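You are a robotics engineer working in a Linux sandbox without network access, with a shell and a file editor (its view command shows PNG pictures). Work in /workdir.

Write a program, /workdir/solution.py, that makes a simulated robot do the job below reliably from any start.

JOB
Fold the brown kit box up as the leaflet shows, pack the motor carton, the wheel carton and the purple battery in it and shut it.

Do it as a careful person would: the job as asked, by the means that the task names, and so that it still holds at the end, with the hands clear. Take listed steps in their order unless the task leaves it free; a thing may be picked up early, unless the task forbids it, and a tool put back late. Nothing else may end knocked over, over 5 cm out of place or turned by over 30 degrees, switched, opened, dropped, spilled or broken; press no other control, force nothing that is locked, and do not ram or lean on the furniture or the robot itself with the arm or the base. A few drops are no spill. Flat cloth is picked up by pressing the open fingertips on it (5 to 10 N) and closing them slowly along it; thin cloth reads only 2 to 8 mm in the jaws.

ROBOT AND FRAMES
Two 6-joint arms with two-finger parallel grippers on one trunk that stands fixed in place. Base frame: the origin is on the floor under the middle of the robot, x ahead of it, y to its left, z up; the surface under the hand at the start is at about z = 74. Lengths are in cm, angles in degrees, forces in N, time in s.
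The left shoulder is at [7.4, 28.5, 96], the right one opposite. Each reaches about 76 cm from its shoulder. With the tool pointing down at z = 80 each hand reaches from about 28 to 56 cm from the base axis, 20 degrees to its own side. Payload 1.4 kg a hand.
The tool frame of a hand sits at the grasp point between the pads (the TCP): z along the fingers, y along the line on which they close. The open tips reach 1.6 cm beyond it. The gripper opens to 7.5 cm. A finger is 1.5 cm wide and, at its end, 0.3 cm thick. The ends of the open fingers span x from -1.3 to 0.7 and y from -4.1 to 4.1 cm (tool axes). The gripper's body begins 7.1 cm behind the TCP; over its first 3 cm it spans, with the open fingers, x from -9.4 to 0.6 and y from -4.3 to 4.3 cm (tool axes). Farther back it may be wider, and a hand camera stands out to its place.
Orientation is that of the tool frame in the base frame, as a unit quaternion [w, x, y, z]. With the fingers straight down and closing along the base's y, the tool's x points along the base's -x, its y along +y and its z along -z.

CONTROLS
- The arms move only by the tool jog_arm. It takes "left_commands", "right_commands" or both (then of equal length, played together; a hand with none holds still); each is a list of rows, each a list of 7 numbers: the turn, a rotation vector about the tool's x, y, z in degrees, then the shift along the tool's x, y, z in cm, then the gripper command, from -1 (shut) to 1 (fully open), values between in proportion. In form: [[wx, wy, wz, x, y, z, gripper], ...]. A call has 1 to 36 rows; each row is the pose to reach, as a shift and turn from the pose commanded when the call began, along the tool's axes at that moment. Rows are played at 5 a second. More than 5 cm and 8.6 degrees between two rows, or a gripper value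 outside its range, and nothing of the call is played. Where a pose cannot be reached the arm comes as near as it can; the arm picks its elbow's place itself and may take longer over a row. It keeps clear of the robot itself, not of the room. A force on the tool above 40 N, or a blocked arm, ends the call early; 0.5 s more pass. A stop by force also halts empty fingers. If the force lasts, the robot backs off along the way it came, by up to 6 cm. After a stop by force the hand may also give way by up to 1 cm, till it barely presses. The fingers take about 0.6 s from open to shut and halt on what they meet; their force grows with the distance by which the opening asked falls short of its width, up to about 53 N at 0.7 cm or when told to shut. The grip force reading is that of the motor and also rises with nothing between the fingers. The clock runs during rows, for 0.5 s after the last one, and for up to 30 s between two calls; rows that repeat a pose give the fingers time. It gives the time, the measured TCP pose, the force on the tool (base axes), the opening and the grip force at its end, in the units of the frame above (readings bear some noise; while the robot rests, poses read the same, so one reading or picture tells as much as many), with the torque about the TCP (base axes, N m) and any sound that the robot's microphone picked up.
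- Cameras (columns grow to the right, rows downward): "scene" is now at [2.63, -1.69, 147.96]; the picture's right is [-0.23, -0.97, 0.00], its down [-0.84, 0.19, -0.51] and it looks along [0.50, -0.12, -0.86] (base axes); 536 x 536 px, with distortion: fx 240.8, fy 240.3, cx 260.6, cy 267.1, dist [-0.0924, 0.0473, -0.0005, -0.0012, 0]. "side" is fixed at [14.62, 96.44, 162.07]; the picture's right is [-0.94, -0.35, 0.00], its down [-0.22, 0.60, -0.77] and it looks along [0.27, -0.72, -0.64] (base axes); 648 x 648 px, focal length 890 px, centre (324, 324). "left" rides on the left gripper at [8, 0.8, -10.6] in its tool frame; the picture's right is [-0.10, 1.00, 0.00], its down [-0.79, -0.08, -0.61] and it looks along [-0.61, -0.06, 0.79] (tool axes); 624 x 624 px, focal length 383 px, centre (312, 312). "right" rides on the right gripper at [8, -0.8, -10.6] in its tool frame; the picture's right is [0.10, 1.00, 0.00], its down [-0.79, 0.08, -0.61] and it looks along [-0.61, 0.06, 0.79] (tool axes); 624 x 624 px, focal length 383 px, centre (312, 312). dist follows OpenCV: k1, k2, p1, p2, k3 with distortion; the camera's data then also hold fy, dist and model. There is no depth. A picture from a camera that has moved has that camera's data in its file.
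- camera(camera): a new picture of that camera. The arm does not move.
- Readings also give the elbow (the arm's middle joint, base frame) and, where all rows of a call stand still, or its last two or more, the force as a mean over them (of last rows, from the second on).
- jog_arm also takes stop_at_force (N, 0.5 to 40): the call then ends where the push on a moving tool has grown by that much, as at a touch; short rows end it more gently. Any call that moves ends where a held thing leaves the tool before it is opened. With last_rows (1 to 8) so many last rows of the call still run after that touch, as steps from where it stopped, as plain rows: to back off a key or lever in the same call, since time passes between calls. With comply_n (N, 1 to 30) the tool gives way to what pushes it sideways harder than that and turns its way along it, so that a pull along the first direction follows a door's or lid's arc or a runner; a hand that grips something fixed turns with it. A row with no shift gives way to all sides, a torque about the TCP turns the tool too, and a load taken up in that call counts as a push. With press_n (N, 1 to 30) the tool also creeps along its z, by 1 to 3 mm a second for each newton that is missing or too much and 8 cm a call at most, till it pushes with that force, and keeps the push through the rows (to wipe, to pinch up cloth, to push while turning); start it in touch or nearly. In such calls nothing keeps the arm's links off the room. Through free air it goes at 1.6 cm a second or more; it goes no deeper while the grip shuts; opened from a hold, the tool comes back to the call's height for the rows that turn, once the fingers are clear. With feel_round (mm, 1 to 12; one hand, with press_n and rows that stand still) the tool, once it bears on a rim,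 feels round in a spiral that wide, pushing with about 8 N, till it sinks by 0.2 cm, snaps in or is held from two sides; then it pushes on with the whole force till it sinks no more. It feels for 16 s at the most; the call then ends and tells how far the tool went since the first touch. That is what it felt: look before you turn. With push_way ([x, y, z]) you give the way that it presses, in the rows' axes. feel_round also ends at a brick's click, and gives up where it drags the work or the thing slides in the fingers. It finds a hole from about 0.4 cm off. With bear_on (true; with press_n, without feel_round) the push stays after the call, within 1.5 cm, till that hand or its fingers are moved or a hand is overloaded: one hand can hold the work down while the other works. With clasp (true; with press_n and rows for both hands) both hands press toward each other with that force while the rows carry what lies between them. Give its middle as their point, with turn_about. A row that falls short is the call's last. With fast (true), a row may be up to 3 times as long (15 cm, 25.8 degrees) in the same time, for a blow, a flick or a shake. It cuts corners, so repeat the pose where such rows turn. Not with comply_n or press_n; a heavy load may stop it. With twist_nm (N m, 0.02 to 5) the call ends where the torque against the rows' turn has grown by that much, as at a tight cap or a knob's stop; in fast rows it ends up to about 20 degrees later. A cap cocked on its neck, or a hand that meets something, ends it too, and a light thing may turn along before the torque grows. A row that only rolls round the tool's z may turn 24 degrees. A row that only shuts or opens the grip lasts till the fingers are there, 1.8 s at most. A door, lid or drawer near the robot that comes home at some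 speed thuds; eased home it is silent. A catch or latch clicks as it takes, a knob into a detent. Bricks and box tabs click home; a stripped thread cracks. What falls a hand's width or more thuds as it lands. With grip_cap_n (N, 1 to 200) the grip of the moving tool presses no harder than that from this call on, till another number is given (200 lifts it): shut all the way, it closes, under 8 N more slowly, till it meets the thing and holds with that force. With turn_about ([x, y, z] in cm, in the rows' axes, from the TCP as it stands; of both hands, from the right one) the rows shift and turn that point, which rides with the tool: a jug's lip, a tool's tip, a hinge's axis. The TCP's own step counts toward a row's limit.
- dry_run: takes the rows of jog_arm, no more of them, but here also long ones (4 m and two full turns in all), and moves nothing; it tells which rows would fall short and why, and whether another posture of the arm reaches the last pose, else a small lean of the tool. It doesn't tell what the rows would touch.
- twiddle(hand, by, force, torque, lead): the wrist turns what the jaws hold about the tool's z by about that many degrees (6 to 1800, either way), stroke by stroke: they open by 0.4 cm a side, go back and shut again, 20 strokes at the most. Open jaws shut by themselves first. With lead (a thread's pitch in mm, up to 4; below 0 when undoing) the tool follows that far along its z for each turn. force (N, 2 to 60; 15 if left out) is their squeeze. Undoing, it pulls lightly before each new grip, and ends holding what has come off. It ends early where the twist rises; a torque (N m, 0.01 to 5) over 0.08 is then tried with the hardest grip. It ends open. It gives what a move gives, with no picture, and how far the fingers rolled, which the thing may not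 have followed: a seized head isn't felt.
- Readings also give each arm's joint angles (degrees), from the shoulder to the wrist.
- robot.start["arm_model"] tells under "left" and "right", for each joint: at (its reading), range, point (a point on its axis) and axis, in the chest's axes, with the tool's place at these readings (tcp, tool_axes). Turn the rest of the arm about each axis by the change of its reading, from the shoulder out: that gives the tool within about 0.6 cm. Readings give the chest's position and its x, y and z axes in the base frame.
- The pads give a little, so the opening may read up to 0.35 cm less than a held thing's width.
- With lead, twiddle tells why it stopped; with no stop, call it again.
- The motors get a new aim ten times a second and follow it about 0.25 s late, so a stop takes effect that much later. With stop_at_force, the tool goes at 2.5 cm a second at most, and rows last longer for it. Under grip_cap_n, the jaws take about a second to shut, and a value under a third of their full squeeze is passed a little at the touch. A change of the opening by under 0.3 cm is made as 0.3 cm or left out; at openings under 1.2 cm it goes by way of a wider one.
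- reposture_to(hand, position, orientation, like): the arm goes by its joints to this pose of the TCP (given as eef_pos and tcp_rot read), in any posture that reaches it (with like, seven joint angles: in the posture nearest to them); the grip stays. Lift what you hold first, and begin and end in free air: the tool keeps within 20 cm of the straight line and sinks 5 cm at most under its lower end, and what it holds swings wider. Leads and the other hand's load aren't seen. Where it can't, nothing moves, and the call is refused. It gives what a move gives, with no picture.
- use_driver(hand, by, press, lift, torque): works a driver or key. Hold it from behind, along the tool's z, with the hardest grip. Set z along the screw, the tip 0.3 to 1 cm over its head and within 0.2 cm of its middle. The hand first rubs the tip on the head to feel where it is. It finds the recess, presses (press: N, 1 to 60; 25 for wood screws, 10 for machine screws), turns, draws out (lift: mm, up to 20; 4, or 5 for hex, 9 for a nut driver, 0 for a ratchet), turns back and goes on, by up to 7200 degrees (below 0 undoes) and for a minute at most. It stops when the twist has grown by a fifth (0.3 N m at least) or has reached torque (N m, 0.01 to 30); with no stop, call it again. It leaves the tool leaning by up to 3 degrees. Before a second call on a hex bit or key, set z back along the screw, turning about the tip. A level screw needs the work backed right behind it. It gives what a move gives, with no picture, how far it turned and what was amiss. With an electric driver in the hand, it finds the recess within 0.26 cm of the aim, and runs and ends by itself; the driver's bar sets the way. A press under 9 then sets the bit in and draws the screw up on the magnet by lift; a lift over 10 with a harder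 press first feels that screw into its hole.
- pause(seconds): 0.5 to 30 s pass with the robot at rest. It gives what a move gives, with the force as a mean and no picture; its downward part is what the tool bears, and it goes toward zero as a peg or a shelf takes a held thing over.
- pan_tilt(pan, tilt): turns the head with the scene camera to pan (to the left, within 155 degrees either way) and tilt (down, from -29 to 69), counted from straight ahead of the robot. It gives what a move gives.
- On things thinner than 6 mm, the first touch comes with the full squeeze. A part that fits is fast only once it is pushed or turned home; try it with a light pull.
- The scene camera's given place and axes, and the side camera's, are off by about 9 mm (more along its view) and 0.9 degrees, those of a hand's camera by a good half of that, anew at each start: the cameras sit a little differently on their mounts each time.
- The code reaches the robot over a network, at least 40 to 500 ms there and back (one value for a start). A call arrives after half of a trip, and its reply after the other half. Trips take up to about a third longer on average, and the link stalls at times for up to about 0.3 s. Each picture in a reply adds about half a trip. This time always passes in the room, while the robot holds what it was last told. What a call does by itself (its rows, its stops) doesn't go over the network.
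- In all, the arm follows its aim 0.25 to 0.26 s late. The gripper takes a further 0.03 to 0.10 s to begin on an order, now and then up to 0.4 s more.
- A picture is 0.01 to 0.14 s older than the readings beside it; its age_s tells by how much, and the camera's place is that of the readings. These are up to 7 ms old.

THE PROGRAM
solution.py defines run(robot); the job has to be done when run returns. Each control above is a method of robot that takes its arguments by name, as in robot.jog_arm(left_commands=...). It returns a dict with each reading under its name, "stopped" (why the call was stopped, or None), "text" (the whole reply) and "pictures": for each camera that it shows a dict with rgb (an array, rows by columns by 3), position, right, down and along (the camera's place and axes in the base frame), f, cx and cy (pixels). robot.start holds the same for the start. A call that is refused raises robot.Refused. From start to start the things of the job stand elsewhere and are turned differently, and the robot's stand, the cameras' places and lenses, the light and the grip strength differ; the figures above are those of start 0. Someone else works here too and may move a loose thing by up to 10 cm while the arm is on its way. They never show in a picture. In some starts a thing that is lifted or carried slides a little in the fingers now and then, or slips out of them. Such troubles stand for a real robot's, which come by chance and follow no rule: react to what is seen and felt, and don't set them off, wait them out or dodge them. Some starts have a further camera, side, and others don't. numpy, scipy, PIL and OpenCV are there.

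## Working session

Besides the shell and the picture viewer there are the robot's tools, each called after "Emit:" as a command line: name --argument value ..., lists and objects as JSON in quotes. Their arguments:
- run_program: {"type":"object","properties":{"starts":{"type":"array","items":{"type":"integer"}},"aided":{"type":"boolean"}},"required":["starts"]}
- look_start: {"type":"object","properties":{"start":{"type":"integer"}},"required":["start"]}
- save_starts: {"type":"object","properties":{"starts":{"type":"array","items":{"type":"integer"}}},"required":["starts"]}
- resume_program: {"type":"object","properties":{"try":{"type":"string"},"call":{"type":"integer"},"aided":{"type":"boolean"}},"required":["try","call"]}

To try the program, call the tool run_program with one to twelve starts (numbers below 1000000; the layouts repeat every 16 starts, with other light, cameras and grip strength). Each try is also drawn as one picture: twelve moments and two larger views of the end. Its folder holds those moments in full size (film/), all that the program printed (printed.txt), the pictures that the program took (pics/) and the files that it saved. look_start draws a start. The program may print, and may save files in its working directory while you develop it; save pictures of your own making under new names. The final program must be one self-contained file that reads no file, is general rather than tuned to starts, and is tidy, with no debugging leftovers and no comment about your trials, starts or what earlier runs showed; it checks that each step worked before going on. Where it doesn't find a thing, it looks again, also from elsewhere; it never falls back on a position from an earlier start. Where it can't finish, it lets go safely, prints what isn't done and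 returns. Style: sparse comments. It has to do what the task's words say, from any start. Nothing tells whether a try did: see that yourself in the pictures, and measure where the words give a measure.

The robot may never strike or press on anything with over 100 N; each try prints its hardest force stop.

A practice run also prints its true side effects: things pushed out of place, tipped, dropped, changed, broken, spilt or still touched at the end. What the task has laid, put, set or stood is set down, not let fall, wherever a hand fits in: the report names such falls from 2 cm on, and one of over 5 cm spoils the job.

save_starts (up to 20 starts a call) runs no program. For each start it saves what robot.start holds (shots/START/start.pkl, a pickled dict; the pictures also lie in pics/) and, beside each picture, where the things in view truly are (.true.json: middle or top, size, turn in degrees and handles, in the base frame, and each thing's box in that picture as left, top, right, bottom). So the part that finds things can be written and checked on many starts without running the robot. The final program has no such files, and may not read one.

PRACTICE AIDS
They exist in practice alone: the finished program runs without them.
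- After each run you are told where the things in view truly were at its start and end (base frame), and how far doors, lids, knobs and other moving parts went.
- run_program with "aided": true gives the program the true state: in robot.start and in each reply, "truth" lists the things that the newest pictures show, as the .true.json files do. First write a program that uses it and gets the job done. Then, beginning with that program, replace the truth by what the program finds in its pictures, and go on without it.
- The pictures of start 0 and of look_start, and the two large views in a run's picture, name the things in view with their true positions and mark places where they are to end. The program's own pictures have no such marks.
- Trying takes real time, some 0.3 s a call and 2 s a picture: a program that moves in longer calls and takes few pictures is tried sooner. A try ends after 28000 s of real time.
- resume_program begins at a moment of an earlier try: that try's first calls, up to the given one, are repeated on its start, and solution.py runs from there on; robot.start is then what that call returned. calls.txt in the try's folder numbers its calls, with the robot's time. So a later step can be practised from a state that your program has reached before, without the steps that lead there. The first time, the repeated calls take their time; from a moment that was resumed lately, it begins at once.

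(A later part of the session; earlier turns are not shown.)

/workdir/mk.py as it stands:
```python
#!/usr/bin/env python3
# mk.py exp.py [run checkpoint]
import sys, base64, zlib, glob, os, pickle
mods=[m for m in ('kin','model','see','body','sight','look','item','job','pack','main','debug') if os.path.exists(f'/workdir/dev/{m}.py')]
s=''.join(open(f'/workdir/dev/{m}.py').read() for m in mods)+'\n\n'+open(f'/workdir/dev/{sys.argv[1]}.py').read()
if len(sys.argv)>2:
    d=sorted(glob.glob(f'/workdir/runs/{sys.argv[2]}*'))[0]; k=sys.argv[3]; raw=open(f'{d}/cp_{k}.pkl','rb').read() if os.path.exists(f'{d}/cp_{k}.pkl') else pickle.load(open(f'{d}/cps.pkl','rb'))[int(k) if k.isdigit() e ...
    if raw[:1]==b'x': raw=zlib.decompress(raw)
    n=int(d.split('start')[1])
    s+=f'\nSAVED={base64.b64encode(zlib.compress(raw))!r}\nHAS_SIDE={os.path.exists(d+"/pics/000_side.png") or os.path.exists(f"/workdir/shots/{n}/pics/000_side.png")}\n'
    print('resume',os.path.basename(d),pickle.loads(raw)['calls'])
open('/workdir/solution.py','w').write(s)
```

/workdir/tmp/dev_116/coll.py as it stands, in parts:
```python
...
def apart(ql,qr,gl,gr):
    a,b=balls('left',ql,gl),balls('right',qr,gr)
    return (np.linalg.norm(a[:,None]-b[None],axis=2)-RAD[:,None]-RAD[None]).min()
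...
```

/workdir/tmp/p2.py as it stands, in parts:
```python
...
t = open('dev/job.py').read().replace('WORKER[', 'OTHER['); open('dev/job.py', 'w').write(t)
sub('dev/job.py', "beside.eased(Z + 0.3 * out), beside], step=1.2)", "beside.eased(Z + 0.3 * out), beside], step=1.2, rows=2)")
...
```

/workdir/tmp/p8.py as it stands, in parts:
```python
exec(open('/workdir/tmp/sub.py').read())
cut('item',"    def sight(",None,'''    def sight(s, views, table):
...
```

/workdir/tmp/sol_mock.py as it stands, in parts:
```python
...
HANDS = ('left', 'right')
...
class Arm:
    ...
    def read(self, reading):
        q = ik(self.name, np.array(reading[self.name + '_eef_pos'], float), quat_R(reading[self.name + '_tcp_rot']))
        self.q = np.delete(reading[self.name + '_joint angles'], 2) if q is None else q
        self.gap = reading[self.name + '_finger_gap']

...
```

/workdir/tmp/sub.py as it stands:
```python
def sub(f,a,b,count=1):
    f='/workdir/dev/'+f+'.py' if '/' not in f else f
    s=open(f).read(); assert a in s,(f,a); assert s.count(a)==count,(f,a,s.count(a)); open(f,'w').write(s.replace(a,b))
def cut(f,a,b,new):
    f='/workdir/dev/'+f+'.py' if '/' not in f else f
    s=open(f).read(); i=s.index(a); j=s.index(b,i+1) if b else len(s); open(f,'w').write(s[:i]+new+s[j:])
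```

```bash
cd /workdir && ls && grep -n "def drag" -A95 dev/job.py | head -170
```

```text
dev
dev_bak_157
dev_bak_170
fin.py
final.py
mk.py
mocks.sh
o.sh
pics
runs
s.sh
shots
show.sh
solution.py
start0
tmp
53:def drag(body, box, goal):
54-    """Slides the blank under a fingertip of each hand, a limited way towards the goal. It only turns with them if
55-    they stand far apart."""
56-    table, stages = body.table, stretch(body.table, box, goal)
57-    spots = [(u, v) for u in (-4, 0, 4) for v in (-6, 0, 6, 12, 18, 24)]
58-    if max(abs((b.place[2] + 180) % 360 - 180) for b in stages) > 32:
59-        spots += [(u, v) for u in (-9, 9) for v in (-9, -4.5, 0, 4.5, 9, 14, 19, 23)] + [(-4, -13), (4, -13)]
60-    choices = {}
61-    for h in HANDS:
62-        arm, R = body.arm[h], tool(V(0.15, -0.3 * SIDE[h], -1), -X)
63-        tracks = [[Aim(b.at(*spot, CARD), R) for b in stages] for spot in spots]
64-        choices[h] = [(t, min(20, *map(arm.margin, t[::4]))) for t in tracks
65-                      if all(a.p[0] > table.edge + 2 and arm.free(arm.reachable(a, 7)) for a in t[::2])]
66-
67-    def merit(left, right):
68-        apart = np.array([a.p - b.p for a, b in zip(left[0], right[0])])
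69-        room = max(min(left[1], right[1]), -30)
70-        return np.interp(apart[:, 1].min(), (-40, 13, 24), (-110, 0, 4)) + min(np.linalg.norm(apart[0]), 26) + 0.2 * room
71-    pair = max(itertools.product(*choices.values()), key=lambda p: merit(*p), default=None)
72-    if pair is None:
73-        raise Trouble('the blank is out of reach')
74-    paths = {}
75-    for h, (track, _) in zip(HANDS, pair):
76-        a, b = track[0], track[-1]
77-        pull = 7 * (0.5 * (b.p - a.p) / max(np.linalg.norm(b.p - a.p), 1) - Z)
78-        paths[h] = [a.shifted(7 * Z), a, a.but(F=-7 * Z), *(t.but(F=pull) for t in track),
79-                    b.but(F=pull), b.but(F=-7 * Z), b, b.shifted(4 * Z)]
80-    body.swing(**{h: p[0] for h, p in paths.items()})
81-    body.go(**{h: p[1:-2] for h, p in paths.items()}, step=1)
82-    box.move(*(box.place + (stages[-1].place - box.place) / SLIP))
83-    state(body, box, 'dragged', *HANDS)  #DEV
84-    body.go(**{h: p[-2:] for h, p in paths.items()}, step=1)
85-
86-
87-def holder(box, hand, u, v, lean=40, turn=0, gap=4.0):
88-    """The aim that sets a hand on the card and presses it down lightly."""
89-    return box.aim((u, v, CARD), rot(Z, turn) @ leaning(hand, lean), gap, -9 * Z, V(0.6, 0, 1.6))
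90-
91-
92-def push(body, hand, aims, hold, press=18, **options):
93-    """One hand goes through the aims while the other holds the card down against it; both end with a light load."""
94-    held = [hold.but(F=-press * Z - a.F * (0.6, 0.6, 0)) for a in aims[:-1]]
95-    body.go(**{hand: aims, OTHER[hand]: held + [hold]}, **options)
96-
97-
98-def land(body, hand, aims, hold):
99-    """Brings one hand down through the aims and sets the other on the card."""
100-    body.swing(**{hand: aims[0].eased(5 * Z), OTHER[hand]: hold.eased(5 * Z)})
101-    body.go(**{hand: aims, OTHER[hand]: [hold.eased(), hold]}, step=1.2)
102-
103-
104-def leave(body, rise=6):
105-    body.go(**{h: [a.aim.eased(), a.aim.eased(rise * Z)] for h, a in body.arm.items()}, step=1.5)
106-
107-
108-def start_far_side(body, box, along=2.9):
109-    """Starts the far wall's crease by pushing on the edge of its back ear: bent up, the ear is a lever."""
110-    c, gap = Crease(box, 'right side', 8.33, 4.55), 5.0
111-    R = rot(c.t, -8) @ leaning('left', 32)
112-    pad = V(0.6, np.sign(R[:, 1] @ c.n) * gap / 2, 1.6)
113-
114-    def aim(wall, ear, inward, across, below=0.0):
115-        edge = c.at(wall) + along * (Y * cos(ear) + c.way(wall + 90) * sin(ear))
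116-        return box.aim(edge - below * Z, R, gap, c.way(wall + 90) * across - c.way(wall) * inward, pad)
117-    hold = holder(box, 'right', -6.5, 7.3 + along, 37, np.interp(box.place[0], (32, 38), (-17, -40)))
118-    out = box.R @ c.n
119-    beside = aim(0, 0, 0, -2).shifted(0.6 * out)
120-    engage = [aim(0, 0, 4, -4)] + [aim(0, 0, 8, -5)] * 3 + [aim(0, 0, 8, -1)]
121-    land(body, 'left', [beside.eased(Z), beside], hold)
122-    state(body, box, 'landed', 'left')  #DEV
123-    if box.angles['right back ear'] < 12:
124-        push(body, 'left', engage
125-             + [aim(3, 7, 7, 1), aim(8, 24, 6, 2), aim(10, 50, 5, 2), aim(10, 50, 0, 0).shifted(Z)], hold, step=0.7)
126-        state(body, box, 'ear', 'left')  #DEV
127-        body.go(left=[aim(10, 50, 0, 0).shifted(2 * out + Z), beside.eased(Z + 0.3 * out), beside], step=1.2, rows=2)
128-        state(body, box, 'again', 'left')  #DEV
129-    sweep = [aim(wall, ear, 9.5, 2.2, 0.5) for wall, ear in ((6, 20), (12, 32), (20, 42), (30, 45), (45, 45), (45, 45))]
130-    push(body, 'left', engage + sweep + [aim(35, 45, 0, 0).shifted(out)], hold, step=0.6)
131-    state(body, box, 'start', 'left')  #DEV
132-    body.go(left=aim(25, 45, 0, 0).shifted(2.5 * out), right=[hold.eased(), hold.eased(V(0, -3, 3))])
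133-    leave(body)
134-    box.angles.update({'right side': 16, 'right back ear': 18})
135-
136-
137-def raise_side(body, box, side):
138-    """Sweeps a started side wall up with a pad against its edge, far enough to be gripped."""
139-    hand, name = OTHER[side], side + ' side'
140-    s = SIDE[hand]
141-    c = Crease(box, name, 2.5 * s, 4.8)
142-    first = box.angles[name]
143-    depth = min(c.at(first)[2], 1.3)
144-
145-    def aim(a):
146-        gap = np.interp(a, (20, 45, 70), (6, 3.2, 2.4))
147-        R = rot(c.t, -4 if s > 0 else -12) @ leaning(hand, 32, np.interp(a, (20, 60), (8, 16)) if s > 0 else 0)
148-        slope = min(np.interp(a - first, (0, 12), (-25 if first < 16 else -5, 14)), 90 - a)
```

```bash
cd /workdir && grep -n "def stretch" -A60 dev/job.py; cat tmp/k7.py
```

```text
32:def stretch(table, box, goal):
33-    """The blank's next stages on its way to the goal. A large turn is made where there is most room for it."""
34-    middle = lambda place: V(*Box(*place).at(0, 7.4, 0)[:2], place[2])
35-    here, way = middle(box.place), middle(goal) - middle(box.place)
36-    way[2] = (way[2] + 180) % 360 - 180
37-    large = abs(way[2]) > 45
38-    if large:
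39-        posts, home = np.vstack([table.things, MAST]), middle(goal)[:2]
40-        room = lambda p: np.linalg.norm(posts - p, axis=1).min(initial=29) - 0.1 * np.linalg.norm(p - home)
41-        way[:2] = max((V(x, y) for x in np.arange(table.brink + 6, 45) for y in range(14, 26)), key=room) - here[:2]
42-    way[:2] *= min(1, 12 / max(np.linalg.norm(way[:2]), 1))
43-    gap = lambda b: min(table.gap(b.place, (-13, -14), (13, 28)), table.gap(b.place, (-8.6, -19), (8.6, 33.5)))
44-    for most in 36, 22, 10:
45-        way[2] = np.clip(way[2], -most, most)
46-        stages = [Box(*(m[:2] - rot(Z, m[2])[:2, 1] * 7.4), m[2])
47-                  for m in (here + way * t for t in np.linspace(0, SLIP, 5))]
48-        if not large or np.linalg.norm(way[:2]) < 2 or min(map(gap, stages)) > min(gap(box) - 0.5, 0):
49-            break
50-    return stages
51-
52-
53-def drag(body, box, goal):
54-    """Slides the blank under a fingertip of each hand, a limited way towards the goal. It only turns with them if
55-    they stand far apart."""
56-    table, stages = body.table, stretch(body.table, box, goal)
57-    spots = [(u, v) for u in (-4, 0, 4) for v in (-6, 0, 6, 12, 18, 24)]
58-    if max(abs((b.place[2] + 180) % 360 - 180) for b in stages) > 32:
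59-        spots += [(u, v) for u in (-9, 9) for v in (-9, -4.5, 0, 4.5, 9, 14, 19, 23)] + [(-4, -13), (4, -13)]
60-    choices = {}
61-    for h in HANDS:
62-        arm, R = body.arm[h], tool(V(0.15, -0.3 * SIDE[h], -1), -X)
63-        tracks = [[Aim(b.at(*spot, CARD), R) for b in stages] for spot in spots]
64-        choices[h] = [(t, min(20, *map(arm.margin, t[::4]))) for t in tracks
65-                      if all(a.p[0] > table.edge + 2 and arm.free(arm.reachable(a, 7)) for a in t[::2])]
66-
67-    def merit(left, right):
68-        apart = np.array([a.p - b.p for a, b in zip(left[0], right[0])])
69-        room = max(min(left[1], right[1]), -30)
70-        return np.interp(apart[:, 1].min(), (-40, 13, 24), (-110, 0, 4)) + min(np.linalg.norm(apart[0]), 26) + 0.2 * room
71-    pair = max(itertools.product(*choices.values()), key=lambda p: merit(*p), default=None)
72-    if pair is None:
73-        raise Trouble('the blank is out of reach')
74-    paths = {}
75-    for h, (track, _) in zip(HANDS, pair):
76-        a, b = track[0], track[-1]
77-        pull = 7 * (0.5 * (b.p - a.p) / max(np.linalg.norm(b.p - a.p), 1) - Z)
78-        paths[h] = [a.shifted(7 * Z), a, a.but(F=-7 * Z), *(t.but(F=pull) for t in track),
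79-                    b.but(F=pull), b.but(F=-7 * Z), b, b.shifted(4 * Z)]
80-    body.swing(**{h: p[0] for h, p in paths.items()})
81-    body.go(**{h: p[1:-2] for h, p in paths.items()}, step=1)
82-    box.move(*(box.place + (stages[-1].place - box.place) / SLIP))
83-    state(body, box, 'dragged', *HANDS)  #DEV
84-    body.go(**{h: p[-2:] for h, p in paths.items()}, step=1)
85-
86-
87-def holder(box, hand, u, v, lean=40, turn=0, gap=4.0):
88-    """The aim that sets a hand on the card and presses it down lightly."""
89-    return box.aim((u, v, CARD), rot(Z, turn) @ leaning(hand, lean), gap, -9 * Z, V(0.6, 0, 1.6))
90-
91-
92-def push(body, hand, aims, hold, press=18, **options):
exec(open('/workdir/dev/lib.py').read()); exec(open('/workdir/dev/main.py').read())
import coll
class R_: start=start(15)
state=lambda *a:None
for brink,far in ((30,72),(24,66),(19,58)):
  body=Body(R_); T=Table.__new__(Table); T.brink=brink; T.edge=max(brink,22); T.end=-50; T.foot=np.where(abs(Table.ys-13)<22,far,999.); T.things=np.array([(far,y) for y in range(-8,36)]+[(48,-25)],float); body.use(T)
  for y0 in (148,-170,-100):
    box=Box(*(V(38,12)-rot(Z,y0)[:2,1]*7.4),y0); line=[]
    for i in range(9):
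        goal=tray_place(body,box)
        if goal is None or not off(box,goal,3,9): break
        rec=[]; body.swing=lambda **k:None; body.go=lambda step,**k: rec.append(k); b0=Box(*box.place)
        drag(body,box,goal); box.move(*(b0.place+0.8*(box.place-b0.place))); L,R=rec[0]['left'],rec[0]['right']
        q=lambda h,a:(lambda a:ik(h,a.tcp,a.R))(body.arm[h].reachable(a))
        gap=min(coll.apart(q('left',a),q('right',b),0,0) for a,b in zip(L,R)); m=min(body.arm[h].margin(a) for h,p in (('left',L),('right',R)) for a in p)
        f=lambda a:'%d,%d'%tuple(b0.local(a.p)[:2].round())
        line.append(f"{b0.place[2]:.0f}@{b0.at(0,7.4,0)[0]:.0f}:{f(L[0])}/{f(R[0])} L{np.linalg.norm(L[0].p-R[0].p):.0f} g{gap:.0f} m{m:.0f}")
    print(brink,' | '.join(line))
```

```bash
cd /workdir && sed -n 1,31p dev/job.py && grep -n "class Box" -A60 dev/sight.py | head -110; cat dev/e74.py dev/e77.py
```

```text
P = {}  #DEV
SLIP = 1.15  # the fingertips travel that much farther than the card they drag
LOCKED = {'front wall': 89.5, 'wall top': 84.2, 'inner wall': 95.5, 'left side': 91,
          'right side': 91, 'left front ear': 89.6, 'right front ear': 89.6}


class Crease:
    """A crease in the box's frame at a place along it, with the way out along the flat panel and the way it folds."""
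    def __init__(self, box, name, along, length):
        parent, hinge, _ = PANELS[name]
        R, t = frames(box.angles)[parent]
        n = V(*hinge[2:], 0)
        self.o = R @ (V(hinge[0], hinge[1], CARD / 2) + abs(np.cross(n, Z)) * along) + t
        self.n, self.up, self.length, self.name = R @ n, R @ Z, length, name
        self.t = np.cross(self.n, self.up)

    def way(self, angle):
        return self.n * cos(angle) + self.up * sin(angle)

    def at(self, angle, radius=None):
        """A point on the outer face of the panel, folded that far."""
        return self.o + self.way(angle) * (radius or self.length) - self.way(angle + 90) * CARD / 2


def leaning(hand, degrees, out=0):
    """The fingers lean away from the other hand and close across the box."""
    return tool(V(math.tan(math.radians(out)), -SIDE[hand] * math.tan(math.radians(degrees)), -1), SIDE[hand] * Y)


6:class Box:
7-    """Where the box is believed to stand, and how far each panel is folded."""
8-    def __init__(self, *place):
9-        self.angles, self.tries, self.shoves = {n: 0.0 for n in NAMES[1:]}, collections.Counter(), 0
10-        self.move(*place)
11-
12-    def move(self, x, y, yaw, tilt=0.0):
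13-        """The tilt is about the front wall's foot."""
14-        self.place, self.tilt, self.R = V(x, y, yaw), tilt, rot(Z, yaw) @ rot(X, tilt)
15-        self.o = V(x, y, TABLE) + (self.R - rot(Z, yaw)) @ V(0, 8.8, 0)
16-
17-    def moved(self, *place):
18-        other = Box(*place)
19-        other.angles, other.tries, other.shoves = dict(self.angles), self.tries, self.shoves
20-        return other
21-
22-    def way_to(self, goal):
23-        here = V(*self.place, self.tilt)
24-        return [self.moved(*(here + (V(*goal, 0)[:4] - here) * t)) for t in np.linspace(0, 1, 6)[1:]]
25-
26-    def folded(self, angles):
27-        other = self.moved(*self.place, self.tilt)
28-        other.angles.update(angles)
29-        return other
30-
31-    def outline(self):
32-        return placed(self.angles)[2] @ self.R.T + self.o
33-
34-    def at(self, *uvw):
35-        return self.o + self.R @ np.ravel(uvw)
36-
37-    def local(self, p):
38-        return (p - self.o) @ self.R
39-
40-    def aim(self, p, R, gap=0.0, F=(0, 0, 0), at=TIP):
41-        return Aim(self.at(p), self.R @ R, gap, self.R @ F, at)
42-
43-
44-def off(box, goal, reach, turn):
45-    d = box.place - goal[:3]
46-    return np.hypot(*d[:2]) > reach or abs((d[2] + 180) % 360 - 180) > turn
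47-
48-
49-def fit_blank(view, guesses, spread, sigmas, least=0.85):
50-    """The camera's pose over the flat blank: score, pose, and the information on shifts and turns about a point ahead
51-    of it."""
52-    best = None
53-    ahead = view.R[:, 2] * 15
54-    for x, y, yaw in guesses:
55-        B = rot(Z, yaw)
56-        pivot, arm, R = B.T @ (view.p + ahead - (x, y, TABLE)), -B.T @ ahead, B.T @ view.R
57-        state = lambda d: ([(pivot + d[:3] + turned(d[3:]) @ arm, turned(d[3:]) @ R)], {})
58-        d, info, (score,) = refine([view], state, np.zeros(6), spread, sigmas)
59-        if best is None or score.sum() > best[0].sum():
60-            best = score, state(d)[0][0], info
61-    return best if len(best[0]) > 50 and best[0].mean() > least else None
62-
63-
64-def find_blank(body):
65-    """The flat blank as the scene camera places it, the view, and that camera's pose in the blank's frame."""
66-    for pan, tilt, least in (None, None, 0.85), (10, 55, 0.8), (25, 62, 0.8), (-10, 62, 0.75), (10, 62, 0.55):
P.update(aided=1, stop=('start far',))
def exp(body, box):
    proceed(body, box, D.items)
P.update(aided=1, stop=('start far',))
_survey = survey
def survey(body):
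    for h in HANDS: body.settle(h, PARKED[h])
    t = D.T['brown kit box']['centre']
    for yaw in {(49, 17): (100, 190), (40, 6): (100, 200), (38, 10): (100, 170), (35, 12): (100, 180), (34, 9): (100, 160), (34, 10): (100, 160), (38, 7): (-100, -175), (38, 5): (100, 160)}.get((int(t[0]), int(t[1])), (100, 170)):
        goal = V(*(V(38, 18) - rot(Z, yaw)[:2, 1] * 7.4), yaw)
        for _ in range(7):
            box, view, _ = find_blank(body); body.use(Table(view, box))
            print('pre', box.place.round(1), 'middle', box.at(0, 7.4, 0)[:2].round(1), body.table.brink, body.table.foot[124:200].min(), 'tray', D.T['blue parts tray']['centre'][:2])
            if not off(box, goal, 99, 50 if abs(yaw) == 100 else 15): break
            try: drag(body, box, goal)
            except Trouble as why: print('pre', why); body.recover()
            body.swing(**PARKED)
    print('=== real survey')
    return _survey(body)
def exp(body, box):
    proceed(body, box, D.items)
```

```bash
cd /workdir && cat dev/main.py dev/end.py
```

```text
def shut(box):
    return slope(box) > 172 and box.angles['back wall'] > 80


def tray_place(body, box):
    """Where the blank should lie for the next fold, with room for the hands; None if it lies well."""
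    near, far = box.angles['left side'], box.angles['right side']
    room = (-14, -20 if min(near, far) < 72 else -22.5), (np.interp(far, (35, 50, 75), (17, 15.5, 13.2)), 34)
    return body.table.spot(box, 38.5, 12, 8 if far < 72 and near < 12 else 13.5, *room)


def tray_step(body, box):
    """The next step while the front wall is not rolled over."""
    A, goal = box.angles, tray_place(body, box)
    if goal is not None:
        return tow if A['right side'] > 72 else drag, goal
    for side, start in (('right', start_far_side), ('left', start_near_side)):
        if A[side + ' side'] < 12:
            return start,
        if A[side + ' side'] < 86 - 3 * box.tries['bend side ' + side] and A[side + ' front ear'] < 45:
            return raise_side if A[side + ' side'] < 36 else bend_side, side
    for side in HANDS:
        if A[side + ' front ear'] < 83 - 3 * box.tries['fold front ear ' + side]:
            return fold_front_ear, side
    return (start_front,) if A['front wall'] < 10 else (roll_front,)


def lid_step(box):
    """The next step till the lid is ready to be shut."""
    A = box.angles
    if min(A['left back ear'], A['right back ear']) < (84 if box.tries['fold back ears'] < 3 and A['back wall'] < 15
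                                                       else 78):
        return fold_back_ears,
    for side in HANDS:
        if A[side + ' lid wing'] < 42:
            return (raise_back,) if slope(box) < 25 or A['lid flap'] > 30 else (fold_wing, side)
    for side in HANDS:
        if A[side + ' lid wing'] < 89.5:
            return press_wing, side
    if slope(box) < 25:
        return raise_back,
    if A['lid flap'] < 58:
        return fold_flap,


def packing_step(body, box, items):
    goal = body.table.spot(box, 38, 7, 11, (-12, -14), (12, 30))
    if goal is not None:
        return move_box, goal
    for item in items:
        if not item.packed(box):
            return pack, item, items
    return shut_lid,


def next_step(body, box, items):
    if box.angles['inner wall'] < 85:
        return tray_step(body, box)
    if body.clicks < 2 and box.tries['lock front'] < 3:
        return lock_front,
    if not shut(box):
        return lid_step(box) or packing_step(body, box, items)


def proceed(body, box, items):
    """Takes the step that the state of the box calls for, looks at the result, and so on till the box is shut."""
    while step := next_step(body, box, items):
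        action, *arguments = step
        name = ' '.join([action.__name__.replace('_', ' ')] + [str(a) for a in arguments if isinstance(a, (str, Item))])
        box.tries[name] += 1
        box.shoves = box.shoves + 1 if action in (drag, tow, move_box) else 0
        if box.tries[name] > (20 if box.shoves else 8 if action is start_far_side else 5):
            raise Trouble(f'could not {name}')
        if begin_step(body, box, name, arguments, items): return  #DEV
        before, trouble = dict(box.angles), False
        try:
            action(body, box, *arguments)
        except Trouble as why:
            print(f'{name}: {why}')
            body.recover()
            box.move(*box.place)
            trouble = True
        views = look(body, box, before, trouble)
        if box.angles['lid flap'] > 45 and not shut(box):
            for item in items:
                if not item.sight(views, body.table) and box.tries['pack ' + item.name] < 3:
                    item.foot = None


def undone(body, box, items):
    """The parts of the job that were not seen to be done."""
    if box is None:
        return ['folding', 'packing', 'shutting']
    parts = {'folding the walls': box.angles['inner wall'] > 85,
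             'locking the tabs': body.clicks >= 2,
             'folding the lid': shut(box) or lid_step(box) is None,
             **{f'packing the {item}': item.packed(box) for item in items},
             'shutting the lid': shut(box)}
    return [part for part, done in parts.items() if not done]


def run(robot):
    body, box, items = Body(robot), None, [Item(name) for name in ITEMS]
    try:
        box = survey(body)
        proceed(body, box, items)
    except Exception as why:
        print(f'giving up: {why}')
        with contextlib.suppress(Trouble):
            body.recover()
    left = undone(body, box, items)
    print('not done: ' + ', '.join(left) if left else 'the box is folded, packed and shut')
```

```bash
cd /workdir && cat > tmp/ed1.py <<'EOF'
exec(open('/workdir/tmp/sub.py').read())
sub('dev/job.py', '''        room = lambda p: np.linalg.norm(posts - p, axis=1).min(initial=29) - 0.1 * np.linalg.norm(p - home)
''', '''        room = lambda p: (np.linalg.norm(posts - p, axis=1).min(initial=29) - 0.1 * np.linalg.norm(p - home)
                          + 0.3 * min(p[0] - table.brink, 11))
''')
sub('dev/job.py', '''def drag(body, box, goal):
    """Slides the blank under a fingertip of each hand, a limited way towards the goal. It only turns with them if
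    they stand far apart."""
''', '''def footing(spot):
    """How far from a spot that is pressed its panel bears on the table."""
    ends = (-14, -9.15, 9.15, 14), (-19, -13.5, -8.65, 8.62, 13.5, 29.75, 33.7)
    return math.sqrt(sum((w - a) * (b - w) for w, e in zip(spot, ends) for a, b in zip(e, e[1:]) if a < w < b))


def drag(body, box, goal):
    """Slides the blank under a fingertip of each hand, a limited way towards the goal. It only turns with them if
    they stand far apart compared with their footing."""
''')
sub('dev/job.py', '''        choices[h] = [(t, min(20, *map(arm.margin, t[::4]))) for t in tracks
''', '''        choices[h] = [(t, min(20, *map(arm.margin, t[::4])), footing(spot)) for t, spot in zip(tracks, spots)
''')
sub('dev/job.py', '''        room = max(min(left[1], right[1]), -30)
        return np.interp(apart[:, 1].min(), (-40, 13, 24), (-110, 0, 4)) + min(np.linalg.norm(apart[0]), 26) + 0.2 * room
''', '''        lever, room = np.linalg.norm(apart[0]) / 2 + 0.01, max(min(left[1], right[1]), -30)
        purchase = sum(lever / math.hypot(lever, hand[2]) for hand in (left, right))
        return np.interp(apart[:, 1].min(), (-40, 13, 24), (-110, 0, 4)) + 20 * purchase + 0.5 * lever + 0.2 * room
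''')
sub('dev/job.py', "for h, (track, _) in zip(HANDS, pair):", "for h, (track, *_) in zip(HANDS, pair):")
EOF
python3 tmp/ed1.py && ./mk.py e74 && python3 tmp/k7.py
```

```text
30 148@38:9,-9/-9,14 L29 g23 m19 | 119@40:9,9/-9,9 L18 g15 m22 | 90@40:9,14/-9,9 L19 g14 m20 | 62@41:9,14/-9,-9 L29 g26 m5 | 33@41:9,23/-4,-13 L38 g34 m17
30 -170@38:-9,-9/4,12 L25 g21 m5 | -141@41:-9,9/9,14 L19 g14 m10 | -112@41:-9,9/9,9 L18 g14 m4 | -84@41:-9,23/9,0 L29 g20 m14 | -55@41:-9,23/9,-9 L37 g32 m18 | -26@41:-4,24/4,-6 L31 g28 m19
30 -100@38:-9,14/9,4 L20 g15 m16 | -71@41:-9,23/9,-4 L33 g25 m15 | -42@41:-4,24/9,-9 L35 g32 m25 | -14@40:-4,24/4,-6 L31 g28 m22
24 148@38:9,-9/-9,14 L29 g23 m18 | 119@37:9,-9/-9,9 L25 g14 m19 | 90@37:9,14/-9,9 L19 g14 m5 | 62@37:9,14/-9,-9 L29 g26 m22 | 33@37:9,23/-4,-13 L38 g34 m17
24 -170@38:-9,-9/9,23 L37 g33 m4 | -141@37:-9,9/9,14 L19 g14 m23 | -112@37:-9,9/9,9 L18 g14 m25 | -84@37:-9,23/9,5 L26 g19 m25 | -55@37:-9,23/9,-9 L37 g32 m2 | -26@37:-4,24/4,-6 L31 g28 m19
24 -100@38:-9,14/9,9 L19 g15 m8 | -71@38:-9,23/9,0 L29 g24 m19 | -42@37:-4,24/9,-9 L35 g32 m17 | -14@38:-4,24/4,-6 L31 g28 m21
19 148@38:9,-9/-9,9 L25 g20 m-0 | 119@30:9,-9/-9,0 L20 g15 m17 | 90@29:9,9/-9,-9 L25 g17 m-6 | 62@29:9,14/-9,-9 L29 g25 m-10 | 33@29:9,14/-4,-13 L30 g25 m16
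19 -170@38:-9,9/9,23 L23 g16 m13 | -141@31:-9,9/9,23 L23 g19 m12 | -112@30:-9,14/9,14 L18 g14 m14 | -84@30:-9,23/9,9 L23 g18 m14 | -55@29:-4,24/9,0 L27 g22 m-0 | -26@29:-4,24/4,-6 L31 g27 m-7
19 -100@38:-9,19/9,9 L21 g15 m16 | -71@31:-9,23/9,0 L29 g23 m-6 | -42@30:-9,23/9,-9 L37 g32 m-12 | -14@37:-4,24/4,-6 L31 g28 m22
```

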